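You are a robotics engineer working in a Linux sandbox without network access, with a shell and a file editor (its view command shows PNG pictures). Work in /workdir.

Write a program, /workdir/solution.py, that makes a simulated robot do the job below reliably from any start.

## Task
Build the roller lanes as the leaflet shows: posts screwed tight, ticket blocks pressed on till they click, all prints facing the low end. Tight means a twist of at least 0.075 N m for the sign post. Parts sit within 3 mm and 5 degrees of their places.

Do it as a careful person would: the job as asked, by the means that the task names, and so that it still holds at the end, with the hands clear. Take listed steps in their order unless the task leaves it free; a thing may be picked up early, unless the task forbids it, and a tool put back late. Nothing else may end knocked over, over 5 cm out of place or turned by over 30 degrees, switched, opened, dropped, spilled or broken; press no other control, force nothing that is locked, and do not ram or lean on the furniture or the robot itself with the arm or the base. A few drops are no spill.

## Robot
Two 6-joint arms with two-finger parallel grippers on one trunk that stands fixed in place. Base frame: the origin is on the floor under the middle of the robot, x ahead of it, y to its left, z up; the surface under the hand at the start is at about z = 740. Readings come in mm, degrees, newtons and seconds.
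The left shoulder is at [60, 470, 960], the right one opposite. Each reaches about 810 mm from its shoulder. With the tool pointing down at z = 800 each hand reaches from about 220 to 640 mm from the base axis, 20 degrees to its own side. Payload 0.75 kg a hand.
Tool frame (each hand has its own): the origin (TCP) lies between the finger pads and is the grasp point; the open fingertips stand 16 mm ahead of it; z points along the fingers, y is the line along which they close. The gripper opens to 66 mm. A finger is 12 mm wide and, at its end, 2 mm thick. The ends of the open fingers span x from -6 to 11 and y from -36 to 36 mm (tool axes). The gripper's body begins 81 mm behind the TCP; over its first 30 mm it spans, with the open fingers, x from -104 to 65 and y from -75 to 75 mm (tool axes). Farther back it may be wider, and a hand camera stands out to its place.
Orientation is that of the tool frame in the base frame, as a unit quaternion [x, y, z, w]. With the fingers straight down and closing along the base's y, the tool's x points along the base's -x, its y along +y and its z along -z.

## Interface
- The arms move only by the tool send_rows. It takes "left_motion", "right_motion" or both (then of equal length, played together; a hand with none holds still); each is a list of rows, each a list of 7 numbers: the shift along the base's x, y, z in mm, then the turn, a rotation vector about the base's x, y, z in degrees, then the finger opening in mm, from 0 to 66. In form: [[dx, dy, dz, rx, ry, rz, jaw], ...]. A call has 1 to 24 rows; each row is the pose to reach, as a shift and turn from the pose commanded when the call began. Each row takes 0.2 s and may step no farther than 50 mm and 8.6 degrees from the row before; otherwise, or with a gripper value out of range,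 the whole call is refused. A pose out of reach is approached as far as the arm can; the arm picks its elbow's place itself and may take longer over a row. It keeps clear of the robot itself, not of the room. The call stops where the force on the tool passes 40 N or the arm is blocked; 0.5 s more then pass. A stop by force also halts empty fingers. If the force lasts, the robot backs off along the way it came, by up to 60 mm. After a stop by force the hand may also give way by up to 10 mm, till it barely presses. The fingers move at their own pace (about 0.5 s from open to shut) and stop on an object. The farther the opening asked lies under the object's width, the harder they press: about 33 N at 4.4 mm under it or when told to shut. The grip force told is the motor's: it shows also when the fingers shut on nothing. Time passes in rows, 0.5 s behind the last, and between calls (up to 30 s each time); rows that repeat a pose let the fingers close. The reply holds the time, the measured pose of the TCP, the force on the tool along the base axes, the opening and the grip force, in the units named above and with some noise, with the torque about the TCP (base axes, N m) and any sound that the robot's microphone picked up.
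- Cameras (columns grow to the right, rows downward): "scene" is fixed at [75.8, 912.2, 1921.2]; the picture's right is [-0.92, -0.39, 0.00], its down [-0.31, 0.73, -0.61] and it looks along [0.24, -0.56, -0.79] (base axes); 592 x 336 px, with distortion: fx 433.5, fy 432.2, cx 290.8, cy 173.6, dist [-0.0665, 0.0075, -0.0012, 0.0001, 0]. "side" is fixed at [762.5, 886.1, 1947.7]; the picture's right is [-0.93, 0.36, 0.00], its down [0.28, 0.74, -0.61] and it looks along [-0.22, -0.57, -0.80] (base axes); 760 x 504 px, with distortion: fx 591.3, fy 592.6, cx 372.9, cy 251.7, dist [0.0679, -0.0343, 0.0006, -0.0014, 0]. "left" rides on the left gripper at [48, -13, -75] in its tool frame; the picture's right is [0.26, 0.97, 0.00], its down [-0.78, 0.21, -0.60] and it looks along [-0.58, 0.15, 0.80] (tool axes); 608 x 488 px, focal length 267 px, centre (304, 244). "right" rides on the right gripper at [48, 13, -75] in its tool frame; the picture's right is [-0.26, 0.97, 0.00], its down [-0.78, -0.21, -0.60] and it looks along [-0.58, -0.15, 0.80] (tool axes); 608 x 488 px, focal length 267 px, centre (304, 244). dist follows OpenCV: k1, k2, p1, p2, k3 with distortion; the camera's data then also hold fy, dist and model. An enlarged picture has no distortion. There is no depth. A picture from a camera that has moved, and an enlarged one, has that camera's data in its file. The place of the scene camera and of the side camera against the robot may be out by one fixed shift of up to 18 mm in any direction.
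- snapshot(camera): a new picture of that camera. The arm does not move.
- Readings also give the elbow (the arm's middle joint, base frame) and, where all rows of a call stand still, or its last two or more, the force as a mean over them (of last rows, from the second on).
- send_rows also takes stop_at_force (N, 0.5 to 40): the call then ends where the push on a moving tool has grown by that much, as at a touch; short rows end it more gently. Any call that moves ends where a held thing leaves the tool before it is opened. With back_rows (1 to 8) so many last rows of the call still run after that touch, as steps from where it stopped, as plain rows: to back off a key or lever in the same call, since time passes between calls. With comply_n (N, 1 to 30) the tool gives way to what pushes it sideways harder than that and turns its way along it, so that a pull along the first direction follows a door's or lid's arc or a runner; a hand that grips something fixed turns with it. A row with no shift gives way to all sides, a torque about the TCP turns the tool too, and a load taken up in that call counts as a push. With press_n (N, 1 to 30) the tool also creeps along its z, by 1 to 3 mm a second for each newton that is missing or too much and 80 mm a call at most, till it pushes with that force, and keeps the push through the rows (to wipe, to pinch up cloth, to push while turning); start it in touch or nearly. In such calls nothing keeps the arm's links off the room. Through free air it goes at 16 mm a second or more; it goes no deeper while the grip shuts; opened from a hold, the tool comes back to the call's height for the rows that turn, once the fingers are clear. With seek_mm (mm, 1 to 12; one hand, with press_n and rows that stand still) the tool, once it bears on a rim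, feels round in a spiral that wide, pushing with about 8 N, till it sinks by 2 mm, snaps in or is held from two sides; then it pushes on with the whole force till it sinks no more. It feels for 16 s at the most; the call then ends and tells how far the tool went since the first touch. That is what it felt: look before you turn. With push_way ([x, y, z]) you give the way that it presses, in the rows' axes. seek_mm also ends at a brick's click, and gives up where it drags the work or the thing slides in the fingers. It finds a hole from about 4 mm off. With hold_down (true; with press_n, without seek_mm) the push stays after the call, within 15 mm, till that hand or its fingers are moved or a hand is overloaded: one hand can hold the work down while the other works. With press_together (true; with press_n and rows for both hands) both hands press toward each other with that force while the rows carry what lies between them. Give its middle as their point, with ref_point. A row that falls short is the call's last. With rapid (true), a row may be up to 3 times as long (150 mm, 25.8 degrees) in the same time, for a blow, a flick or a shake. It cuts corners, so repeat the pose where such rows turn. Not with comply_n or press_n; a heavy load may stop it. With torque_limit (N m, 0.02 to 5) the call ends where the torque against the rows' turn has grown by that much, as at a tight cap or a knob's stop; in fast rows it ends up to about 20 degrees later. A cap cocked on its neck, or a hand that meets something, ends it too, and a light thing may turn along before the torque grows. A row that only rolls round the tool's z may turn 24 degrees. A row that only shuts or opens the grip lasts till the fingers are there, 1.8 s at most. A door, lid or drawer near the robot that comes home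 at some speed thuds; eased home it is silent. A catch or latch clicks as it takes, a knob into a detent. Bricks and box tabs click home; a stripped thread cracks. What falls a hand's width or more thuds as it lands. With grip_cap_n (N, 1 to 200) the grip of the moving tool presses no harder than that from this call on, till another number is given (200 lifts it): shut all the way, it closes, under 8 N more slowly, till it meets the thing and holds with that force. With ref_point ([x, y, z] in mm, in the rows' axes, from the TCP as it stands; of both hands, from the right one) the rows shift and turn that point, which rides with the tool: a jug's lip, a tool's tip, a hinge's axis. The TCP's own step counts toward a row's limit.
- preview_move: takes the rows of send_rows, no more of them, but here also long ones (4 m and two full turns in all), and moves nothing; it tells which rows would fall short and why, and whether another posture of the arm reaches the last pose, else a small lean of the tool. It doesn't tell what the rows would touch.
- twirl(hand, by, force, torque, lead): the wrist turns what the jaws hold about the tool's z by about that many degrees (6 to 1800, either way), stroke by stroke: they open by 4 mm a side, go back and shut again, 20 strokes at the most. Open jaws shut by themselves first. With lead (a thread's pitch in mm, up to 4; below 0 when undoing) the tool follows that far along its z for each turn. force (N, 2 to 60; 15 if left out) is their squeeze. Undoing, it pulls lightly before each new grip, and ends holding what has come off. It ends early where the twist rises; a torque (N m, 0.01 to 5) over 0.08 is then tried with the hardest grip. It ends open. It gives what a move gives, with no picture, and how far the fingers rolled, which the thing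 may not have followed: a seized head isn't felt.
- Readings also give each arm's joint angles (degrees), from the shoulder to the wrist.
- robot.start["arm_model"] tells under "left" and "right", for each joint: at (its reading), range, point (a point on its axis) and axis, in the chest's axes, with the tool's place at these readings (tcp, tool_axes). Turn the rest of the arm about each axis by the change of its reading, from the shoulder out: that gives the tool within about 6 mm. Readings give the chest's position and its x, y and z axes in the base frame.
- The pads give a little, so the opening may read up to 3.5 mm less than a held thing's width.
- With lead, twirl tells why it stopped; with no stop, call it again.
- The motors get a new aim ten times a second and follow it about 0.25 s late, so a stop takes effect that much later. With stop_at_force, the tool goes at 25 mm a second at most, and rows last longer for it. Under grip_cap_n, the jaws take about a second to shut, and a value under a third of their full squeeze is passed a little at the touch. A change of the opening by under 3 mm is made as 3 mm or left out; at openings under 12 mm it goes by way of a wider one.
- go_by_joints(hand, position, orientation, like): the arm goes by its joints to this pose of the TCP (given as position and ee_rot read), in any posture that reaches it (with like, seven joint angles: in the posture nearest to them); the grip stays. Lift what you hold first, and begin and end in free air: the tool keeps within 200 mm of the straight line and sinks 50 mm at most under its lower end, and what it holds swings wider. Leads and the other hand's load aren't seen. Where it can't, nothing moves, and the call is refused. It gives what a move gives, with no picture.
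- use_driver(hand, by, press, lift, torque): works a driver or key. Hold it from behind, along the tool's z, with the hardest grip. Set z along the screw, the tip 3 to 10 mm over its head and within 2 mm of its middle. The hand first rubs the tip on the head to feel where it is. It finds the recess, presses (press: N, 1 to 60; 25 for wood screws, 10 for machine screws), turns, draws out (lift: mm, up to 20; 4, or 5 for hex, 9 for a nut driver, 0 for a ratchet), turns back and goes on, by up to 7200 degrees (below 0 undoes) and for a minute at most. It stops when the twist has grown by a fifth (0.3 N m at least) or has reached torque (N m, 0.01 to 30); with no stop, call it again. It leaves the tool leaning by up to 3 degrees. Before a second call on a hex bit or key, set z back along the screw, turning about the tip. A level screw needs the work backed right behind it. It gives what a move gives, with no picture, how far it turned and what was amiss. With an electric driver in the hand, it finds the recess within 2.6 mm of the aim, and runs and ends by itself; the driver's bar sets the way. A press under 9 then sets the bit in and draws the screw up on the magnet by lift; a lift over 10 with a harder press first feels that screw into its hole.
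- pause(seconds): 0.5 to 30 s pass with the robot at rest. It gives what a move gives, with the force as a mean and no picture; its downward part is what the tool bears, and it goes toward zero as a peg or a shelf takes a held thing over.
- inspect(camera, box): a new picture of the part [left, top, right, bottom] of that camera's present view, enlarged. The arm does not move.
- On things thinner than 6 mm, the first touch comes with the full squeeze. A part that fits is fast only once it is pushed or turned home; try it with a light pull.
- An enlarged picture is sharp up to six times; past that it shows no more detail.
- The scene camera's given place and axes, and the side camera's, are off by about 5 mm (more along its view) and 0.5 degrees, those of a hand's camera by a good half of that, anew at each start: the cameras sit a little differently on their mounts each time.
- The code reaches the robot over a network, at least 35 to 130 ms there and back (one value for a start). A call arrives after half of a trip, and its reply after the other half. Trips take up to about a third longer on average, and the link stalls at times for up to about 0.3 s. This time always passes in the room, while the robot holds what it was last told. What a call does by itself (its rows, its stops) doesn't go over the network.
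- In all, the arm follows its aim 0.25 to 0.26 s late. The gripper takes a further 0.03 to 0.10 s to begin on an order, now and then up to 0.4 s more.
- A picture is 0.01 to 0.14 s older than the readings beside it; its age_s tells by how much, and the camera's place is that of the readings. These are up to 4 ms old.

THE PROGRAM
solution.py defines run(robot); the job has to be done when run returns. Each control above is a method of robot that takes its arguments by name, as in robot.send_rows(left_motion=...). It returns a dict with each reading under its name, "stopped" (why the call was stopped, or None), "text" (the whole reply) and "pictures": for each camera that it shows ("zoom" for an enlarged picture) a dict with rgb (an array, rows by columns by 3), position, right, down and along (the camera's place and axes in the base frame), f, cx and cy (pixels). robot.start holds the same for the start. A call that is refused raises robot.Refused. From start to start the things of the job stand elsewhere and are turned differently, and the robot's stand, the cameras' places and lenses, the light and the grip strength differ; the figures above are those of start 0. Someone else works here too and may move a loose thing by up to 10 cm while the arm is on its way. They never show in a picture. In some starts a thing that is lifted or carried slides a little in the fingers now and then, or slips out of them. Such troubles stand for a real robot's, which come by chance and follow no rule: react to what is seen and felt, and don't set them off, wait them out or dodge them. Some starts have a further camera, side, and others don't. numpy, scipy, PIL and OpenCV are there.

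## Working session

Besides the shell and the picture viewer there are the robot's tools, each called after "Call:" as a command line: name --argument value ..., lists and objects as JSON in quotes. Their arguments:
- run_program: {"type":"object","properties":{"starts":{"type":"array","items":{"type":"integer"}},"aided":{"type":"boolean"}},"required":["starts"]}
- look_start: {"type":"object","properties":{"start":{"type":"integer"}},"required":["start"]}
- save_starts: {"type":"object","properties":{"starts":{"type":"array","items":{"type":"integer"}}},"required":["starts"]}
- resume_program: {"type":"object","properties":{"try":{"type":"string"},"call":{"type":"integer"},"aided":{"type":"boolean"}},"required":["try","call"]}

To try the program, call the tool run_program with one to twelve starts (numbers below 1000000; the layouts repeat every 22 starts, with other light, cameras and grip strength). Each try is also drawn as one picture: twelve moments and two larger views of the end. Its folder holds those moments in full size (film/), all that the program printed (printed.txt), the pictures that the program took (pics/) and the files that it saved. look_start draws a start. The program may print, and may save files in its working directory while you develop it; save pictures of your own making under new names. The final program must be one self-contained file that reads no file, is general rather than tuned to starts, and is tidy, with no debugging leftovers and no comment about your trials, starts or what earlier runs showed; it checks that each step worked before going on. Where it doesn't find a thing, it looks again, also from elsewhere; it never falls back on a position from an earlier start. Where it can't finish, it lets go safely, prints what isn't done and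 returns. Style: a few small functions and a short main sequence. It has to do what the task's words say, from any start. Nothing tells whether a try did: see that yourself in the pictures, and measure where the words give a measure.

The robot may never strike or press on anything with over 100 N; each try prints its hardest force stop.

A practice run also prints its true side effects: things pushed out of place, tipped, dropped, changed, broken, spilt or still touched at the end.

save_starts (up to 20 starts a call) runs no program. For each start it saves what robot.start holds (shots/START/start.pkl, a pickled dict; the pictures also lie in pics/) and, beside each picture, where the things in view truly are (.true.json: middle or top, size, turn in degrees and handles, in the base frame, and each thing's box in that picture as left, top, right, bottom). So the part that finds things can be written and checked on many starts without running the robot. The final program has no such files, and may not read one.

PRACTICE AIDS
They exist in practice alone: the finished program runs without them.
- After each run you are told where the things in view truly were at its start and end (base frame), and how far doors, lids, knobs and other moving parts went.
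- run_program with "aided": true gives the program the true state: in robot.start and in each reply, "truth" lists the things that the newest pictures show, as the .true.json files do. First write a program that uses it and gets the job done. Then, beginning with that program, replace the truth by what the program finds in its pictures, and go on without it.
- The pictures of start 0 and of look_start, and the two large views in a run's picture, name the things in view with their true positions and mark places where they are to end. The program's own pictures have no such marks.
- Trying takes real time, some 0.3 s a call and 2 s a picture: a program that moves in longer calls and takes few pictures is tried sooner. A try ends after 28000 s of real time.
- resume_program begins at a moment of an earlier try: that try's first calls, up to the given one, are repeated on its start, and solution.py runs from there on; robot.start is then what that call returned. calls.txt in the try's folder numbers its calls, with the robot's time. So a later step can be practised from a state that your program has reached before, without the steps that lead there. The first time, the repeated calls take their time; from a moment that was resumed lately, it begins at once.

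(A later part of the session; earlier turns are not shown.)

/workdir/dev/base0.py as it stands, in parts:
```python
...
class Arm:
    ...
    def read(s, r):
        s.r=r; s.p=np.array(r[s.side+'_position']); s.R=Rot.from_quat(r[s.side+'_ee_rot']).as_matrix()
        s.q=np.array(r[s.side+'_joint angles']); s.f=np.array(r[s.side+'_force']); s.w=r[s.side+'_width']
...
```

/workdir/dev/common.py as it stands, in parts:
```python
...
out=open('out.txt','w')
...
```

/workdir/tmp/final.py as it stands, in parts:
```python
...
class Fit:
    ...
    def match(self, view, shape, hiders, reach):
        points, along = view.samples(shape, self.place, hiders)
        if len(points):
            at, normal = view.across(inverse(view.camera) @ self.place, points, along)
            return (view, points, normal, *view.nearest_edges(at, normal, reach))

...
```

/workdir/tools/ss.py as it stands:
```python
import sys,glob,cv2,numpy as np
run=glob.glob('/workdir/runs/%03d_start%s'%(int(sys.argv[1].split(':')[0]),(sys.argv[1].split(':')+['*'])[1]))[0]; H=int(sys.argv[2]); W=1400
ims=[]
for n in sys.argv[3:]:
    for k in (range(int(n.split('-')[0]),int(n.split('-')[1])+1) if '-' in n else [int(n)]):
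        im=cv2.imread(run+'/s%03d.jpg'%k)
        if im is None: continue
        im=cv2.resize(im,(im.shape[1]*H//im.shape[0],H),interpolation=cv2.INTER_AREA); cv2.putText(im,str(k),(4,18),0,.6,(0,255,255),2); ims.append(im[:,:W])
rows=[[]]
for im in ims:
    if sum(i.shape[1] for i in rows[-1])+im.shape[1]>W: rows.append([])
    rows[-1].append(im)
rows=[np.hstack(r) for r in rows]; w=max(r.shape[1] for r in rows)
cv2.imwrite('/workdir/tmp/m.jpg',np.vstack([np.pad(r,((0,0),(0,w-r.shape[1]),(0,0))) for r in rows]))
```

```bash
cd /workdir/runs/039_start69 && sed -n 440,483p out.txt | cut -c1-220; grep -n 'press\|lowered' out.txt | sed -n '/^5[0-4][0-9]/p' | cut -c1-220
```

```text
  held yellow block 1.00 116 [ 0.43 -0.56 -0.12  0.19  0.21 -0.79] [0.09 0.11 0.16 0.66 0.47 0.15]
    [s085]
  part yellow block 0.74 72 [-1.29 -0.29  0.57  1.4   0.49  0.65] [0.19 0.45 0.5  0.38 0.37 0.38]
    [s086]
  at grip [0.81 0.92 1.72]
  at grip again [1.59 0.76 2.83]
  shut F [-2.2 -3.5  1.8] M [-0.07, -0.08, 0.03] w 17.0 33.1  
  has it F [-2.2 -3.5  1.8] M [-0.07, -0.08, 0.03] w 17.0 33.1  
insert right 0.5
  held yellow block 0.90 148 [ 0.43  0.93 -0.07  0.59 -0.11 -1.01] [0.13 0.12 0.29 0.28 0.13 0.19]
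    [s087]
  fixture deck 1 0.79 290 [-0.43  1.15  1.78 -0.12 -0.12 -0.06] [0.11 0.12 0.15 0.08 0.09 0.06]
    [s088]
  over [ 0.27 -0.35  0.49] [-0.12  0.06  0.07]
    stage 9.0 [0.61 0.04 0.73] [1.8 3.1 3. ]
    stage 3.0 [-0.32  0.12 -0.07] [2.6 4.1 3.5]
    stage -3.0 [-0.83  0.13 -3.29] [-0.8 -3.2  8.3]
  lowered [-0.87 -0.    0.37] F [ 1.8  4.6 13.9] M [-0.16, 0.2, 0.02] w 17.0 33.1  
    <869> heard: snap
  fixture deck 1 0.74 391 [ 0.27 -0.08  1.45 -0.09 -0.1  -0.05] [0.09 0.08 0.15 0.08 0.09 0.04]
    [s089]
  seat yellow block 0.91 79 [ 0.34  0.21 -0.86 -1.44  0.25 -0.4 ] [0.43 0.24 0.73 0.5  0.57 0.26]
    [s090]
  AUDIT deck [1.22 0.81 0.   0.   0.   0.13] []
== call 875 clock 1467.6 real 1353 yellow block
  fixture deck 1 0.80 435 [ 0.6  -0.42  0.82 -0.23  0.06 -0.07] [0.09 0.09 0.17 0.08 0.11 0.04]
    [s091]
  over [-0.03 -0.2   0.26] [ 0.02  0.09 -0.02]
    stage 2.0 [ 0.64 -0.35  1.72] [ 1.1 -1.5  2.4]
    stage -3.0 [ 0.73 -0.6  -1.63] [ 1.6 -0.3  8.5]
  lowered [ 0.73 -0.6   1.37] F [ 1.6 -0.3  8.5] M [0.23, 0.18, -0.01] w 0.0 25.6  
  press 9 [ 0.75 -0.5   1.52] F [-0.7  2.8 16.5] M [-0.07, 0.02, -0.01] w 0.0 25.5  
  press 12 [ 0.71 -0.56  1.5 ] F [-0.5  0.6 20.4] M [0.0, 0.05, -0.06] w 0.0 25.8  
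  press 15 [ 0.63 -0.47  1.61] F [ 2.2 -5.3 26.3] M [0.06, 0.14, -0.01] w 0.0 26.1  
  press 18 [ 0.63 -0.47  1.61] F [ 0.1 -1.7 29.3] M [0.03, 0.13, -0.01] w 0.0 25.8  
  press 21 [ 0.67 -0.45  1.61] F [ 0.6 -2.2 33.8] M [-0.02, 0.21, -0.04] w 0.0 26.1  
  press 24 [ 0.67 -0.46  1.7 ] F [-3.7  2.7 38.2] M [-0.1, 0.17, 0.0] w 0.0 25.9  
    <892> stops so far: 1, the hardest at 46 N | stopped in row 4 (left hand): the force on the tool passed its limit at 46 N (the readings are from after the stop); the commanded pose is now the measured one
    <893> stops so far: 1, the hardest at 46 N
    <894> stops so far: 1, the hardest at 46 N
    <895> stops so far: 1, the hardest at 46 N
TROUBLE the yellow block isn't fast [('build', 2110)]
    [s092]
    [s093]
531:  lowered [ 2.08 -1.31  1.48] F [-2.3  4.5  6. ] M [0.21, 0.15, -0.02] w 0.0 26.1  stops so far: 1, the hardest at 46 N
533:  press 9 [ 1.97 -1.16  1.65] F [ 0.5 -1.1 20.8] M [0.01, -0.1, -0.03] w 0.0 25.9  stops so far: 1, the hardest at 46 N
535:  press 12 [ 1.97 -1.17  1.74] F [-1.8  2.9 22.8] M [0.07, -0.05, -0.12] w 0.0 26.2  stops so far: 1, the hardest at 46 N
537:  press 15 [ 1.96 -1.18  1.71] F [-1.4  2.8 28. ] M [0.02, -0.11, -0.05] w 0.0 25.5  stops so far: 1, the hardest at 46 N
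539:  press 18 [ 1.95 -1.18  1.71] F [-0.8  0.4 28. ] M [0.28, 0.04, -0.12] w 0.0 25.4  stops so far: 1, the hardest at 46 N
541:  press 21 [ 2.   -1.17  1.8 ] F [-2.5  3.1 37. ] M [0.08, 0.02, 0.01] w 0.0 25.7  stops so far: 1, the hardest at 46 N
```

```bash
cd /workdir/runs/039_start73 && sed -n 486,521p out.txt | cut -c1-220; grep -n -B2 -A2 'heard: snap' ../03[5-9]*/out.txt | grep -v 'stage' | cut -c1-150 | tail -70; cat /workdir/dev/common.py
```

```text
  has it F [-2.8 -3.9  1.5] M [0.06, 0.1, 0.35] w 16.9 32.9  
insert right 0.2
  held orange block 0.68 181 [-0.21  0.13  0.01 -0.56 -0.31 -0.47] [0.05 0.06 0.08 0.1  0.28 0.13]
    [s095]
  fixture deck 2 0.63 474 [-0.15 -0.16  2.03  0.51  0.15 -0.29] [0.07 0.07 0.15 0.09 0.12 0.04]
    [s096]
  over [-0.76  1.7   0.57] [ 0.01 -0.07  0.26]
    stage 9.0 [1.02 0.43 0.12] [1.8 2.7 3.5]
    stage 3.0 [ 0.24 -0.02 -2.78] [ 0. -2.  8.]
    stage -3.0 [-0.79  0.65 -3.18] [ 1.2 -1.5 11.8]
  lowered [-0.88  0.71  0.29] F [ 3.9  2.9 16.5] M [-0.13, 0.16, 0.03] w 16.8 33.2  
    <945> heard: snap
  fixture deck 1 0.70 239 [ 1.11  1.27 -0.43 -0.44  0.14 -0.22] [0.13 0.1  0.31 0.19 0.2  0.07]
    [s097]
  seat orange block 0.98 95 [-0.03 -0.1  -0.03 -0.21  0.12 -0.53] [0.62 0.13 0.7  0.3  1.16 0.23]
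    [s098]
  AUDIT deck [0.53 0.26 0.   0.   0.   0.02] []
== call 951 clock 1664.8 real 1563 orange block
  fixture deck 1 0.64 718 [-0.55 -1.33  1.54  0.54  0.    0.13] [0.07 0.08 0.12 0.07 0.07 0.04]
    [s099]
  over [-0.32 -0.55 -0.6 ] [-0.16 -0.12  0.12]
    stage 2.0 [ 0.65 -0.37 -0.09] [2.  1.8 3.1]
    stage -3.0 [ 0.74 -0.3  -2.78] [ 0.6 -0.1 12. ]
  lowered [ 0.74 -0.3   0.22] F [ 0.6 -0.1 12. ] M [-0.29, 0.23, -0.02] w 0.0 25.4  
  press 9 [ 0.72 -0.25  0.35] F [-0.6 -1.3 19.1] M [0.02, 0.0, -0.01] w 0.0 25.1  
  press 12 [ 0.67 -0.25  0.36] F [ 0.4  2.3 24.3] M [-0.3, 0.11, 0.02] w 0.0 26.0  
  press 15 [ 0.65 -0.27  0.35] F [ 1.4  2.  26.6] M [-0.41, 0.2, 0.04] w 0.0 26.3  
  press 18 [ 0.56 -0.27  0.35] F [ 4.2  5.2 35.4] M [-0.46, 0.3, 0.02] w 0.0 25.3  
  press 21 [ 0.55 -0.17  0.36] F [-0.1 -0.6 38.3] M [-0.46, 0.2, 0.04] w 0.0 25.2  
  press 24 [ 0.56 -0.16  0.44] F [ 2.1  3.5 39.3] M [-0.51, 0.28, -0.01] w 0.0 25.2  
    <970> stops so far: 1, the hardest at 40 N | stopped in row 1 (right hand): the force on the tool passed its limit at 40 N (the readings are from after the stop); the commanded pose is now the measured one
    <971> stops so far: 1, the hardest at 40 N
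    <972> stops so far: 1, the hardest at 40 N
    <973> stops so far: 1, the hardest at 40 N
TROUBLE the orange block isn't fast [('build', 2110)]
    [s100]
--
../039_start115/out.txt:531:    <948> heard: snap
../039_start115/out.txt:532:  lowered [0.84 1.1  0.48] F [-0.1 -0.4 12.3] M [0.1, 0.01, -0.04] w 17.0 32.9  heard: snap
../039_start115/out.txt-533-  fixture deck 1 0.82 473 [-1.15  0.2   0.12  0.29  0.21 -0.1 ] [0.16 0.06 0.12 0.06 0.1  0.04]
../039_start115/out.txt-534-    [s109]
--
../039_start66/out.txt-600-  lowered [ 0.37 -0.73 -0.41] F [-0.1 -1.8  5.2] M [-0.15, 0.2, 0.01] w 0.0 22.5  
../039_start66/out.txt:601:    <1126> heard: snap
../039_start66/out.txt:602:  press 9 [-0.06 -0.44  0.71] F [ 0.6  1.1 15.7] M [0.11, -0.19, -0.02] w 0.0 22.8  heard: snap
../039_start66/out.txt-603-  AUDIT deck [ 1.12 -4.54  0.    0.    0.   -0.9 ] []
../039_start66/out.txt-604-== call 1131 clock 1971.6 real 1800 yellow block
--
../039_start66/out.txt-654-  lowered [-0.77 -1.27 -0.96] F [ 1.2 -0.4  8. ] M [-0.14, 0.18, -0.02] w 0.0 23.5  
../039_start66/out.txt-655-  press 9 [-1.18 -1.05 -0.51] F [-0.1  0.  17. ] M [-0.13, -0.11, 0.02] w 0.0 22.7  
../039_start66/out.txt:656:    <1211> heard: snap
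../039_start66/out.txt:657:  press 12 [-0.88 -0.36  0.44] F [-10.1  -8.6  20.4] M [0.11, -0.19, 0.0] w 0.0 22.9  heard: snap
../039_start66/out.txt-658-  AUDIT deck [-0.3  -5.67  0.    0.    0.   -0.54] []
../039_start66/out.txt-659-== call 1216 clock 2119.3 real 1932 orange block
--
../039_start67/out.txt-420-  lowered [-0.86 -0.52  0.21] F [3.2 0.3 5.9] M [-0.04, 0.3, -0.02] w 0.0 25.3  
../039_start67/out.txt:421:    <750> heard: snap
../039_start67/out.txt:422:  press 9 [-0.65 -0.26  1.28] F [-3.  -1.4 18.4] M [0.18, -0.16, 0.14] w 0.0 25.3  heard: snap
../039_start67/out.txt-423-  AUDIT deck [-3.2   3.6   0.    0.    0.   -0.31] []
../039_start67/out.txt-424-== call 755 clock 1321.3 real 1249 yellow block
--
../039_start67/out.txt-465-  lowered [ 0.18 -0.51  0.79] F [-1.8 -1.5  4.5] M [-0.18, 0.21, -0.01] w 0.0 25.6  
../039_start67/out.txt-466-  press 9 [-0.33 -0.64  1.26] F [ 3.3  2.1 16.5] M [-0.02, -0.17, -0.03] w 0.0 25.9  
../039_start67/out.txt:467:    <819> heard: snap
../039_start67/out.txt:468:  press 12 [-0.11 -0.23  2.43] F [-4.  -4.  21.1] M [0.17, -0.22, 0.0] w 0.0 25.5  heard: snap
../039_start67/out.txt-469-  AUDIT deck [-3.5   2.52  0.    0.    0.   -0.38] []
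../039_start67/out.txt-470-== call 824 clock 1438.5 real 1362 orange block
--
../039_start68/out.txt-509-  lowered [-0.28  0.93 -0.7 ] F [ 2.3 -1.9  8.2] M [0.24, 0.08, 0.02] w 0.0 25.2  
../039_start68/out.txt:510:    <921> heard: snap
../039_start68/out.txt:511:  press 9 [-0.28  0.38  0.58] F [ 1.  -2.4 20.9] M [-0.06, -0.01, -0.04] w 0.0 24.7  heard: snap
../039_start68/out.txt-512-  AUDIT deck [-3.77  3.29  0.    0.    0.    1.04] []
../039_start68/out.txt-513-== call 926 clock 1610.7 real 1465 yellow block
--
../039_start68/out.txt:543:    <968> heard: snap
../039_start68/out.txt:544:  lowered [-0.74  0.26  0.49] F [ 2.5  5.1 18.8] M [-0.47, 0.25, -0.05] w 16.7 32.9  heard: snap
../039_start68/out.txt-545-  fixture deck 1 0.76 764 [ 0.42  0.52  1.63  0.24  0.42 -0.08] [0.05 0.05 0.1  0.05 0.08 0.03]
../039_start68/out.txt-546-    [s109]
--
../039_start69/out.txt-457-  lowered [-0.87 -0.    0.37] F [ 1.8  4.6 13.9] M [-0.16, 0.2, 0.02] w 17.0 33.1  
../039_start69/out.txt:458:    <869> heard: snap
../039_start69/out.txt-459-  fixture deck 1 0.74 391 [ 0.27 -0.08  1.45 -0.09 -0.1  -0.05] [0.09 0.08 0.15 0.08 0.09 0.04]
../039_start69/out.txt-460-    [s089]
--
../039_start70/out.txt-436-  press 9 [0.91 0.26 0.67] F [ 0.9  0.4 18.4] M [-0.01, -0.15, 0.0] w 0.0 23.8  
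../039_start70/out.txt-437-  press 12 [0.88 0.12 0.76] F [-0.7 -0.5 20.2] M [-0.01, -0.02, -0.03] w 0.0 23.5  
../039_start70/out.txt:438:    <783> heard: snap
../039_start70/out.txt:439:  press 15 [ 0.85 -0.41  1.47] F [-0.8  0.9 21.3] M [0.04, 0.07, -0.01] w 0.0 23.5  heard: snap
../039_start70/out.txt-440-  AUDIT deck [-1.75 -0.12  0.    0.    0.    0.73] []
../039_start70/out.txt-441-== call 788 clock 1353.0 real 1290 yellow block
--
../039_start70/out.txt-480-  lowered [ 0.11  0.9  -0.49] F [-0.4  0.1  9.5] M [0.18, 0.18, -0.05] w 0.0 24.5  
../039_start70/out.txt:481:    <853> heard: snap
../039_start70/out.txt:482:  press 9 [0.29 0.19 0.6 ] F [ 1.1 -3.8 17.2] M [0.06, 0.13, -0.04] w 0.0 24.8  heard: snap
../039_start70/out.txt-483-  AUDIT deck [-1.37 -1.5   0.    0.    0.    0.69] []
../039_start70/out.txt-484-== call 858 clock 1474.8 real 1397 orange block
--
../039_start73/out.txt:462:    <887> heard: snap
../039_start73/out.txt:463:  lowered [-0.74  0.5   0.77] F [-3.1 -8.5 12. ] M [0.31, -0.17, 0.0] w 16.8 33.2  heard: snap
../039_start73/out.txt-464-  fixture deck 1 0.68 335 [-0.09  0.18  1.45  0.32  0.1   0.04] [0.1  0.1  0.15 0.08 0.09 0.05]
../039_start73/out.txt-465-    [s089]
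--
../039_start73/out.txt-496-  lowered [-0.88  0.71  0.29] F [ 3.9  2.9 16.5] M [-0.13, 0.16, 0.03] w 16.8 33.2  
../039_start73/out.txt:497:    <945> heard: snap
../039_start73/out.txt-498-  fixture deck 1 0.70 239 [ 1.11  1.27 -0.43 -0.44  0.14 -0.22] [0.13 0.1  0.31 0.19 0.2  0.07]
../039_start73/out.txt-499-    [s097]
import pickle, time, os, traceback
np.set_printoptions(precision=2, suppress=True, linewidth=200)
LOG=[]
out=open('out.txt','w')
CALLS=[0]; T0=time.time()
def say(*a): print(*a,file=out,flush=True)
def slim(r): return {a:b for a,b in r.items() if a not in('pictures','truth','arm_model')}
def state(A,tag=''):
    r=A.reply; say(tag,'F',A.force,'M',r[A.side+'_torque'],'w',A.width,r[A.side+'_grasp_force'],r['stopped'] or '',words(r))
def words(r):
    return ' | '.join(l for l in r['text'].split('\n') if not l.startswith(('left_','right_','chest','truth','clock','stopped: None','right joints allow','left joints allow')))[:400]
SHOWN=[0]; LIMIT=[8]; BENCH=[None]
def show(views,things,hiders=()):
    ims=[]
    for view in views:
        im=(255*(view.rgb[:,:,::-1]/255.)**.75).astype(np.uint8)
        for shape,where in things:
            P,D=view.samples(shape,where,hiders,6)
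            for u in view.pixels(carry(inverse(view.camera)@where,P)): cv2.circle(im,(int(u[0]*16),int(u[1]*16)),12,(0,0,255),-1,cv2.LINE_AA,4)
        ims.append(cv2.resize(im,(im.shape[1]*488//im.shape[0],488)))
    LOG.append(dict(kind='show',n=SHOWN[0]+1,places=[w for _,w in things]))
    SHOWN[0]+=1; cv2.imwrite('s%03d.jpg'%SHOWN[0],np.hstack(ims)); say('    [s%03d]'%SHOWN[0])
_snap=snap
def snap(A,box=None,tag=''):
    v=_snap(A,box)
    LOG.append(dict(kind='pic',side=A.side,read=A.read.copy(),width=A.width,tag=tag,n=SHOWN[0]+1,pic=dict(rgb=cv2.imencode('.jpg',v.rgb,[1,97])[1],f=v.focal,cx=v.centre[0]+.5,cy=v.centre[1]+.5,**dict(zip(('right','down','along','position'),(A.forward(A.read)@pose(A.mounts[-1][:3],A.mounts[-1][3:]))[:3].T))))); return v
START=os.getcwd().split('start')[-1]
class Spy:
    def __init__(s,robot): s.robot=robot; s.start=robot.start; s.Refused=robot.Refused; s.last=robot.start
    def __getattr__(s,name):
        def call(**k):
            CALLS[0]+=1; r=s.last=getattr(s.robot,name)(**k); w=words(r)
            if name=='send_rows' and w: say('    <%d>'%CALLS[0],w)
            return r
        return call
NAMES={'post':'sign post','rail':'side rail','roller':'roller','stop':'front stop','header':'header sign','yellow block':'block','orange block':'block'}
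def audit(B,tag):
    if 'truth' not in B.robot.start or not B.things: return
    T=B.robot.snapshot(camera='scene')['truth']; D=[t for t in T if t['name']=='lane deck']
    if not D: return say('  AUDIT no deck')
    d=B.one('deck').place; yaw=D[0]['yaw']; d2=flat(*D[0]['centre'][:2],DECK_TOP,yaw)
    say('  AUDIT deck',step_of(inverse(d)@d2),[(t['name'],carry(inverse(d2),t['centre']).round().tolist(),(t['yaw']-yaw+90)%360-90,t['tilt']) for t in T if NAMES.get(tag,'?') in t['name'] and abs(carry(inverse(d2),t['centre'])[:2]).max()<145])
def census(B):
    if 'truth' not in B.robot.start or not B.things: return
    T=B.robot.snapshot(camera='scene')['truth']; d=inverse(B.one('deck').place); odd=[]
    for t in T:
        own=[x for x in B.things if NAMES.get(x.kind.name,'?') in t['name'] and x.kind.entry]
        if own and (m:=min(length(x.middle-t['centre']) for x in own))>14: odd.append('%s %d,%d,%d (deck %d,%d,%d) yaw %d tilt %d off %d'%(t['name'],*t['centre'],*carry(d,t['centre']),t['yaw'],t['tilt'],m))
    say('  CENSUS',len(T),odd); LOG.append(dict(kind='truth',n=SHOWN[0]+1,truth=T))
def checkpoint(B,tag=''):
    robot=B.robot
    audit(B,tag) if tag not in('stock','deck') else census(B)
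    if 'clock' not in robot.last: robot.pause(seconds=0.5)
    say('== call',CALLS[0],'clock',robot.last['clock'],'real %.0f'%(time.time()-T0),tag); keep=[(A.reply,) for A in B.arms]
    B.robot=None
    for A in B.arms: A.robot=None; A.reply=None
    things=B.things; index=lambda f:None if f is None else f.side if isinstance(f,Arm) else things.index(f)
    d=dict(calls=CALLS[0],arms=[dict(A.__dict__) for A in B.arms],bench={k:v for k,v in B.__dict__.items() if k not in('arms','things')},things=[(t.kind.name,index(t.fixture),{k:v for k,v in t.__dict__.items() if k not in('kind','shape','fixture')}) for t in things])
    pickle.dump(d,open('/workdir/tmp/ck/%s_%.2f.pkl'%(START,robot.last['clock']),'wb')); pickle.dump(d,open('ck%04d.pkl'%CALLS[0],'wb'))
    B.robot=robot
    for A,(r,) in zip(B.arms,keep): A.robot=robot; A.reply=r
def save(B,name):
    things=B.things; index=lambda f:None if f is None else f.side if isinstance(f,Arm) else things.index(f)
    pickle.dump(dict(calls=CALLS[0],arms=[{k:v for k,v in A.__dict__.items() if k not in('robot','reply')} for A in B.arms],bench={k:v for k,v in B.__dict__.items() if k not in('arms','things','robot')},things=[(t.kind.name,index(t.fixture),{k:v for k,v in t.__dict__.items() if k not in('kind','shape','fixture')}) for t in things]),open(name,'wb'))
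_find_stray=find_stray
def find_stray(B,*a):
    save(B,'stray%03d.pkl'%(SHOWN[0]+1)); return _find_stray(B,*a)
def restore(B,d):
    for A,own in zip(B.arms,d['arms']): A.__dict__.update({k:v for k,v in own.items() if k not in('robot','reply')})
    B.__dict__.update({k:v for k,v in d['bench'].items() if k!='robot'}); B.things=[Thing(KINDS[n],None) for n,_,_ in d['things']]
    for t,(_,f,own) in zip(B.things,d['things']): t.__dict__.update(own); t.fixture=None if f is None else B.arms[f=='right'] if isinstance(f,str) else B.things[f]
    CALLS[0]=d['calls']
def setup(robot):
    B=Bench(robot); name='/workdir/tmp/ck/%s_%.2f.pkl'%(START,robot.start['clock'])
    if robot.start['clock']>0: restore(B,pickle.load(open(name,'rb'))); return B
    look_over(B); return B
def main(robot):
    B=Bench(robot); fresh=robot.start['clock']>0
    if fresh: restore(B,pickle.load(open('/workdir/tmp/ck/%s_%.2f.pkl'%(START,robot.start['clock']),'rb')))
    total=0; BENCH[0]=B
    while B.troubles<4 and total<LIMIT[0]:
        try:
            if not fresh: look_over(B)
            fresh=False; build(B); say('DONE troubles',total); print('DONE',total); return
        except (Trouble,robot.Refused) as t:
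            say('TROUBLE',t,[(f.name,f.lineno) for f in traceback.extract_tb(t.__traceback__)][1:]); B.troubles+=1; total+=1; fresh=False
            for A in B.arms: show([snap(A)],[])
            census(B); save(B,'tr%04d.pkl'%CALLS[0])
    give_up(B); say('GAVE UP'); print('GAVE UP')
_take=Arm.take
def take(self,reply):
    _take(self,reply)
    if hasattr(self,'aim'): LOG.append(dict(kind='take',side=self.side,aim=self.aim.copy(),read=self.read.copy(),r=slim(reply),call=CALLS[0]))
Arm.take=take
def run(robot):
    try: main(Spy(robot))
    except Exception: say(traceback.format_exc()); print(traceback.format_exc()[-300:])
    finally: pickle.dump(LOG,open('log.pkl','wb'))
def peek(A,name):
    if 'truth' in A.robot.start:
        T=A.robot.snapshot(camera='scene')['truth']; say('      TRUE',[(t['centre'],t['yaw'],t['tilt']) for t in T if t['name']==name])
```

```bash
cd /workdir/tools && python3 ss.py 039:93 400 17 18 21 && echo ok
```

```text
ok
```

View /workdir/tmp/m.jpg

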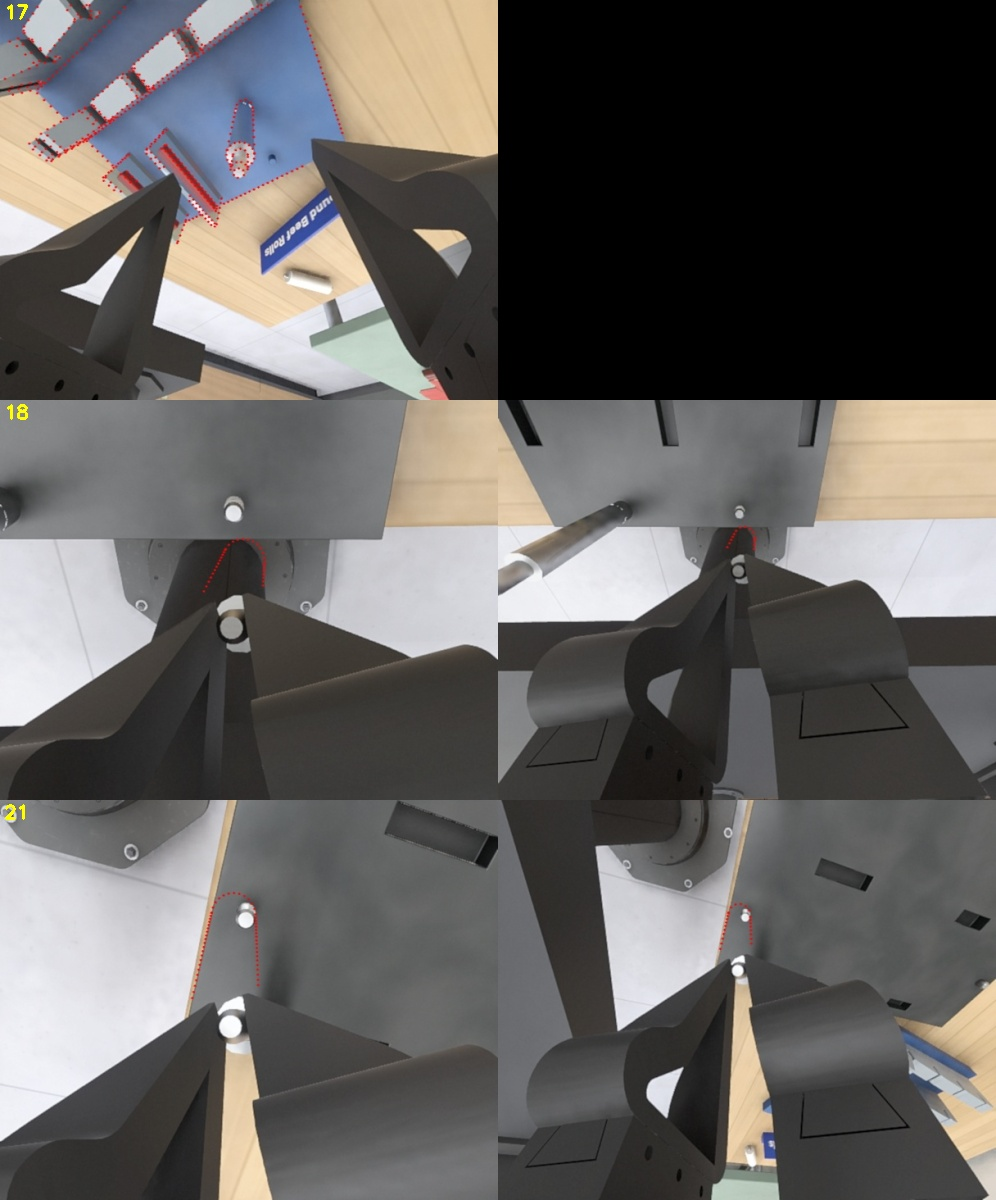

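```bash
cd /workdir/runs && python3 - <<'E'
import glob,re,numpy as np,collections
S=collections.defaultdict(list)
for f in sorted(glob.glob('03[3-9]_*/out.txt')):
    L=open(f).read().split('\n')
    for i,l in enumerate(L):
        m=re.match(r'  held (.*?) (\d\.\d+) (\d+) \[(.*?)\]',l)
        if m:
            st=np.array(m[4].split(),float); S[m[1]].append((float(m[2]),int(m[3])))
            prev=' '.join(L[max(i-7,0):i])
            nud=re.search(r'plan .* (left|right) \[ *(-?\d+) +(-?\d+)\]',' '.join(L[max(i-9,0):i]))
            nudged=bool(nud and (int(nud[2]) or int(nud[3])))
            if (abs(st[4])>9 or abs(st[[0,2]]).max()>7 or float(m[2])<0.5) and f[:3]>='035': print(f[:13],i+1,m[1],m[2],m[3],st[[0,2,4]],'nudged' if nudged else '',L[i+1].strip())
for k,v in S.items():
    v=np.array(v); print(k,len(v),np.percentile(v[:,0],[2,5,10,25,50]).round(2),np.percentile(v[:,1],[2,10,50]), (v[:,0]<0.7).mean().round(2),(v[:,0]<0.6).mean().round(2))
E
```

```text
036_start45/o 580 stop 0.85 240 [  1.04  -0.99 -11.93]  [s120]
036_start49/o 250 header 0.95 93 [ 1.55  9.98 -0.43]  [s044]
036_start52/o 269 rail 0.83 458 [-2.16 10.   -1.21]  [s049]
036_start52/o 575 orange block 0.85 138 [-7.78 10.58  5.6 ]  [s120]
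036_start56/o 88 orange block 0.31 41 [ 12.31 -15.93 -16.9 ] nudged [s013]
036_start56/o 510 yellow block 0.54 134 [  5.49   5.71 -11.36]  [s103]
036_start56/o 525 yellow block 0.88 66 [  2.37  -7.24 -12.99]  [s107]
036_start56/o 589 header 0.79 60 [ 1.06  8.09 -1.07] nudged [s120]
037_start60/o 612 stop 0.70 288 [ 2.24 -6.28 10.44]  [s123]
037_start60/o 641 stop 0.48 167 [ 1.24 -0.73  2.54]  [s129]
037_start60/o 749 stop 0.87 422 [ -9.24   9.13 -12.53]  [s152]
037_start60/o 791 stop 0.63 331 [ 8.02 -5.   -1.34]  [s160]
037_start60/o 809 stop 0.69 333 [ 12.61 -11.64  -2.18]  [s166]
037_start60/o 814 stop 0.77 146 [-5.97 12.2  -2.02]  [s168]
037_start60/o 830 stop 0.62 307 [  5.28  -2.73 -10.75]  [s172]
037_start60/o 850 stop 0.81 162 [-3.31  8.32 10.05]  [s178]
037_start60/o 866 stop 0.57 215 [ 0.05 -9.03 -1.66]  [s182]
037_start60/o 940 header 0.70 234 [ 0.01 -8.34  3.03]  [s197]
037_start71/o 295 roller 0.68 260 [-6.08  3.64 16.04]  [s058]
037_start71/o 400 header 0.89 93 [-0.4  11.73 -1.97]  [s079]
037_start78/o 85 orange block 0.30 30 [-1.62  3.07  1.26] nudged [s013]
037_start78/o 91 orange block 0.34 33 [-0.73  2.25  0.93]  [s016]
037_start84/o 238 roller 0.41 118 [-0.1   0.23 -0.5 ]  [s043]
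037_start84/o 248 roller 0.32 101 [-5.15  0.07  8.11]  [s046]
037_start84/o 254 roller 0.37 37 [13.05  6.26 20.64]  [s049]
037_start84/o 550 stop 0.51 125 [2.9  6.91 9.37]  [s111]
038_start62/o 154 stop 0.74 182 [  1.45  -1.11 -11.74]  [s023]
038_start62/o 175 stop 0.82 185 [  2.29   1.05 -14.75]  [s026]
038_start62/o 198 stop 0.73 118 [ -6.32 -11.4    4.89]  [s030]
039_start66/o 69 header 0.77 86 [-2.81 10.17  0.67] nudged [s010]
039_start66/o 107 post 0.47 66 [ 0.48 -0.33  0.65]  [s018]
039_start73/o 379 roller 0.83 237 [-1.24  8.81  1.64]  [s072]
039_start73/o 446 yellow block 0.95 114 [  4.57   2.68 -25.72]  [s085]
039_start93/o 110 post 0.22 12 [  4.88  -0.14 -10.1 ]  [s018]
roller 289 [0.71 0.74 0.77 0.79 0.83] [ 76.   86.8 224. ] 0.02 0.01
header 68 [0.69 0.7  0.72 0.75 0.8 ] [ 46.06  66.   102.5 ] 0.03 0.0
post 105 [0.47 0.59 0.71 0.77 0.86] [ 52.8  77.4 155. ] 0.1 0.06
rail 123 [0.59 0.62 0.66 0.72 0.77] [115.72 193.4  394.  ] 0.2 0.02
yellow block 65 [0.64 0.69 0.7  0.8  0.88] [ 63.  85. 114.] 0.06 0.02
orange block 77 [0.33 0.69 0.74 0.81 0.9 ] [ 37.16  77.6  117.  ] 0.08 0.04
stop 98 [0.53 0.6  0.62 0.73 0.79] [118.94 158.1  219.5 ] 0.19 0.05
```

```bash
cd /workdir/runs/039_start66 && sed -n 205,345p out.txt | grep -v 'stage\|\[s\|locate' | cut -c1-170
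```

```text
  seat rail 0.78 248 [ 0.07 -0.03  0.2  -0.07  0.09  0.08] [0.1  0.09 0.18 0.19 0.19 0.06]
  AUDIT deck [ 1.13 -4.62  0.    0.    0.   -0.66] [('side rail', [96.0, -0.0, 23.0], 0.0, 0)]
== call 481 clock 867.2 real 797 rail
plan rail [ 388.74 -196.36  783.75] 2.9 right [0 0] [   0.    -82.06   45.84 -116.4  -116.4   -20.53]
  fixture holder 1 0.90 457 [ 0.16 -0.46  2.02  0.68 -0.03  0.05] [0.07 0.09 0.17 0.12 0.11 0.03]
  at grip [ 0.7  -0.69  0.76]
  shut F [-4.7 -4.3  2.1] M [-0.14, -0.08, -0.03] w 15.3 33.2  
  lifted F [-0.6 -1.1 -7.4] M [0.15, 0.05, 0.09] w 15.3 33.2  
insert right 0.6
  held rail 0.71 399 [ 0.47 -0.56 -0.34 -0.6  -0.88 -0.27] [0.08 0.03 0.09 0.06 0.13 0.07]
  fixture deck 1 0.92 213 [ 0.54 -0.32  1.49  0.06 -0.51 -0.02] [0.13 0.12 0.12 0.11 0.13 0.06]
  over [-0.15  0.43  1.23] [0.37 0.21 0.02]
  lowered [-0.29 -0.03  0.76] F [ 0.9  1.9 14.3] M [0.45, -0.25, -0.02] w 15.3 33.0  
  fixture deck 1 0.87 404 [-0.08  0.19  0.76  0.16 -0.33 -0.08] [0.06 0.08 0.13 0.11 0.08 0.04]
  seat rail 0.85 175 [-0.91  0.11  0.28  0.12  0.97  0.22] [0.2  0.39 0.32 0.62 0.31 0.13]
  AUDIT deck [ 0.68 -4.49  0.    0.    0.   -0.57] [('side rail', [-0.0, 0.0, 23.0], 0.0, 0), ('side rail', [96.0, -0.0, 23.0], 0.0, 0)]
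== call 518 clock 933.3 real 851 rail
plan rail [ 381.24 -147.09  783.75] 0.7 right [0 0] [   0.    -39.33   26.49 -122.05 -122.05  -10.68]
  fixture holder 1 0.92 325 [-0.42 -0.83  1.29  0.29 -0.26  0.17] [0.09 0.19 0.42 0.31 0.12 0.06]
  at grip [ 0.56 -0.24  0.01]
  shut F [-6.4 -7.6  3.4] M [0.16, 0.17, 0.03] w 15.3 33.4  
  lifted F [-1.4 -1.2 -6.7] M [0.15, -0.09, 0.05] w 15.3 33.1  
insert right 0.4
  held rail 0.71 504 [ 1.11 -0.34 -1.26  0.95  1.61  0.98] [0.06 0.02 0.1  0.06 0.14 0.03]
  fixture deck 2 0.66 300 [ 0.23  0.11  0.86  0.41 -0.21 -0.11] [0.1  0.09 0.19 0.1  0.09 0.05]
  over [-0.35 -0.64  0.12] [ 0.14 -0.01 -0.22]
  lowered [ -0.51   0.3  -12.28] F [-7.2 -8.1 15.1] M [0.52, -0.2, -0.04] w 15.3 33.2  
insert right 0.4
  held rail 0.73 520 [-0.13 -0.38  0.15  1.    0.19  0.85] [0.07 0.02 0.11 0.06 0.15 0.03]
  fixture deck 2 0.64 295 [ 0.19  0.2   1.6   0.32 -0.36  0.2 ] [0.09 0.08 0.2  0.1  0.09 0.05]
  over [ 0.24 -0.32  1.08] [ 0.06 -0.14  0.07]
  lowered [ -0.62   0.35 -11.59] F [-4.2 -4.5 15.8] M [0.13, -0.11, 0.09] w 15.3 33.0  
insert right 0.4
  held rail 0.72 513 [ 0.09 -0.38 -0.17  0.99  0.26  0.85] [0.07 0.02 0.11 0.06 0.15 0.03]
  fixture deck 2 0.64 293 [-0.74 -0.5  -1.11  0.01 -0.18 -0.04] [0.09 0.08 0.18 0.09 0.12 0.05]
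  over [-0.17 -0.6  -0.21] [-0.14  0.01 -0.04]
  lowered [ -0.99  -1.91 -14.81] F [-3.2 -4.4 14.9] M [0.15, -0.09, -0.07] w 15.3 33.1  
insert right 0.4
  held rail 0.74 527 [-0.31 -0.38  0.08  0.93  0.97  0.98] [0.07 0.02 0.1  0.06 0.14 0.03]
  fixture deck 2 0.62 261 [ 0.19  0.38  0.28  0.18 -0.72  0.09] [0.13 0.09 0.28 0.11 0.18 0.05]
  over [-0.17 -0.17 -0.08] [-0.2   0.11  0.18]
  lowered [-0.41  1.57 -3.06] F [6.2 9.2 7.9] M [0.1, 0.15, -0.07] w 15.3 32.9  
insert right 0.4
  held rail 0.74 532 [-0.12 -0.39 -0.07  0.83  1.41  1.14] [0.07 0.02 0.1  0.06 0.13 0.03]
  fixture deck 2 0.64 296 [-0.05 -0.48 -0.29  0.05 -0.5  -0.04] [0.1  0.08 0.2  0.09 0.13 0.05]
  over [-0.02  0.78  0.25] [ 0.17 -0.05  0.  ]
  lowered [ -0.47   0.83 -13.75] F [-4.9 -5.6 15.6] M [0.23, -0.3, -0.01] w 15.3 32.6  
insert right 0.4
  held rail 0.74 529 [ 0.25 -0.33 -0.79  0.9   2.03  1.01] [0.06 0.02 0.08 0.06 0.11 0.03]
  fixture deck 2 0.66 303 [-0.05 -0.   -0.24  0.1  -0.45 -0.  ] [0.09 0.07 0.18 0.09 0.12 0.05]
  over [ 0.94 -1.14  0.1 ] [-0.19 -0.02 -0.07]
  lowered [ 0.55 -1.74 -4.01] F [-4.  -6.7 16.5] M [0.44, -0.04, 0.02] w 15.3 32.6  
insert right 0.4
  held rail 0.79 569 [-0.49 -0.37  0.36  0.87  1.22  1.07] [0.06 0.02 0.08 0.06 0.1  0.02]
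  fixture deck 2 0.78 338 [ 0.06 -0.92  0.03  0.25 -0.99  0.44] [0.17 0.13 0.26 0.15 0.1  0.06]
  over [-0.06 -0.02 -1.18] [ 0.16 -0.11 -0.19]
  lowered [ -0.57  -1.16 -15.03] F [ 3.1  5.4 15.5] M [0.25, -0.19, -0.02] w 15.3 33.3  
insert right 0.5
  held rail 0.76 542 [ 0.04 -0.33 -0.35  0.83  1.78  1.02] [0.06 0.02 0.08 0.07 0.09 0.03]
  fixture deck 2 0.75 330 [-0.04 -0.4  -0.59  0.12 -1.04  0.01] [0.18 0.13 0.26 0.15 0.1  0.06]
  over [-1.03 -0.06 -2.05] [-0.08  0.21  0.08]
  lowered [ -1.03  -1.12 -10.46] F [-5.  -8.9 12.4] M [0.51, -0.17, -0.09] w 15.3 32.7  
TROUBLE the rail doesn't go in [('build', 2108), ('install', 1826)]
  CENSUS 16 []
  CENSUS 16 []
== call 711 clock 1233.5 real 1209 stock
insert right 3.2
  held rail 0.74 491 [-0.86 -0.28  0.06  0.99  5.73  0.78] [0.07 0.02 0.08 0.07 0.09 0.03]
  fixture deck 2 0.65 317 [-1.68 -2.5   0.33 -0.24 -0.64  0.31] [0.08 0.11 0.16 0.14 0.1  0.06]
  over [-0.48  1.67  0.03] [ 0.2  -0.15  0.04]
  lowered [ -1.69   0.11 -14.14] F [-6.7 -9.3 14.9] M [0.43, -0.16, 0.04] w 15.3 32.9  
insert right 4.3
  held rail 0.79 506 [-0.56 -0.23 -0.05  1.24  1.96  0.46] [0.06 0.02 0.07 0.07 0.07 0.03]
  fixture deck 2 0.64 315 [ 0.27  0.24  0.66 -0.   -0.59  0.16] [0.08 0.1  0.17 0.12 0.1  0.05]
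  over [0.25 0.13 0.33] [ 0.   -0.02 -0.06]
  lowered [ -0.5   -0.55 -13.92] F [ 7.8 12.9 19.5] M [-0.3, 0.15, -0.04] w 15.3 33.2  
hand over inf 3.4916354131535208 [330.   -15.   985.   -96.06 -80.6  -11.33] [  0.    65.55  32.64  54.34  54.34 -77.6 ]
  held rail 0.84 224 [-1.6  -0.59  1.74  0.42 -0.18 -0.06] [0.1  0.04 0.13 0.11 0.11 0.04]
```

```bash
cd /workdir/runs/039_start66 && sed -n 229,256p out.txt | cut -c1-150; cd ../../tools; n=$(sed -n 229,256p ../runs/039_start66/out.txt | grep -o 's0[0-9]*' | sed -n 2p | tr -d s); n=$((10#$n)); python3 ss.py 039:66 488 $n-$((n+2))
```

```text
  AUDIT deck [ 0.68 -4.49  0.    0.    0.   -0.57] [('side rail', [-0.0, 0.0, 23.0], 0.0, 0), ('side rail', [96.0, -0.0, 23.0], 0.0, 0)]
== call 518 clock 933.3 real 851 rail
plan rail [ 381.24 -147.09  783.75] 0.7 right [0 0] [   0.    -39.33   26.49 -122.05 -122.05  -10.68]
  fixture holder 1 0.92 325 [-0.42 -0.83  1.29  0.29 -0.26  0.17] [0.09 0.19 0.42 0.31 0.12 0.06]
    [s045]
  at grip [ 0.56 -0.24  0.01]
  shut F [-6.4 -7.6  3.4] M [0.16, 0.17, 0.03] w 15.3 33.4  
  lifted F [-1.4 -1.2 -6.7] M [0.15, -0.09, 0.05] w 15.3 33.1  
insert right 0.4
  held rail 0.71 504 [ 1.11 -0.34 -1.26  0.95  1.61  0.98] [0.06 0.02 0.1  0.06 0.14 0.03]
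    [s046]
  fixture deck 2 0.66 300 [ 0.23  0.11  0.86  0.41 -0.21 -0.11] [0.1  0.09 0.19 0.1  0.09 0.05]
    [s047]
  over [-0.35 -0.64  0.12] [ 0.14 -0.01 -0.22]
    stage 8.3 [-0.16  0.2  -3.99] [ 3.5 -0.1  6.5]
    stage 2.7 [-0.45  0.08 -9.61] [ 0.3 -4.1 17. ]
  lowered [ -0.51   0.3  -12.28] F [-7.2 -8.1 15.1] M [0.52, -0.2, -0.04] w 15.3 33.2  
    [s048]
insert right 0.4
  held rail 0.73 520 [-0.13 -0.38  0.15  1.    0.19  0.85] [0.07 0.02 0.11 0.06 0.15 0.03]
    [s049]
  fixture deck 2 0.64 295 [ 0.19  0.2   1.6   0.32 -0.36  0.2 ] [0.09 0.08 0.2  0.1  0.09 0.05]
    [s050]
  over [ 0.24 -0.32  1.08] [ 0.06 -0.14  0.07]
    stage 8.3 [-0.22  0.2  -3.27] [-0.8 -3.   4.8]
    stage 2.7 [-0.43  0.12 -8.96] [-2.3 -6.7 13.9]
  lowered [ -0.62   0.35 -11.59] F [-4.2 -4.5 15.8] M [0.13, -0.11, 0.09] w 15.3 33.0  
    [s051]
```

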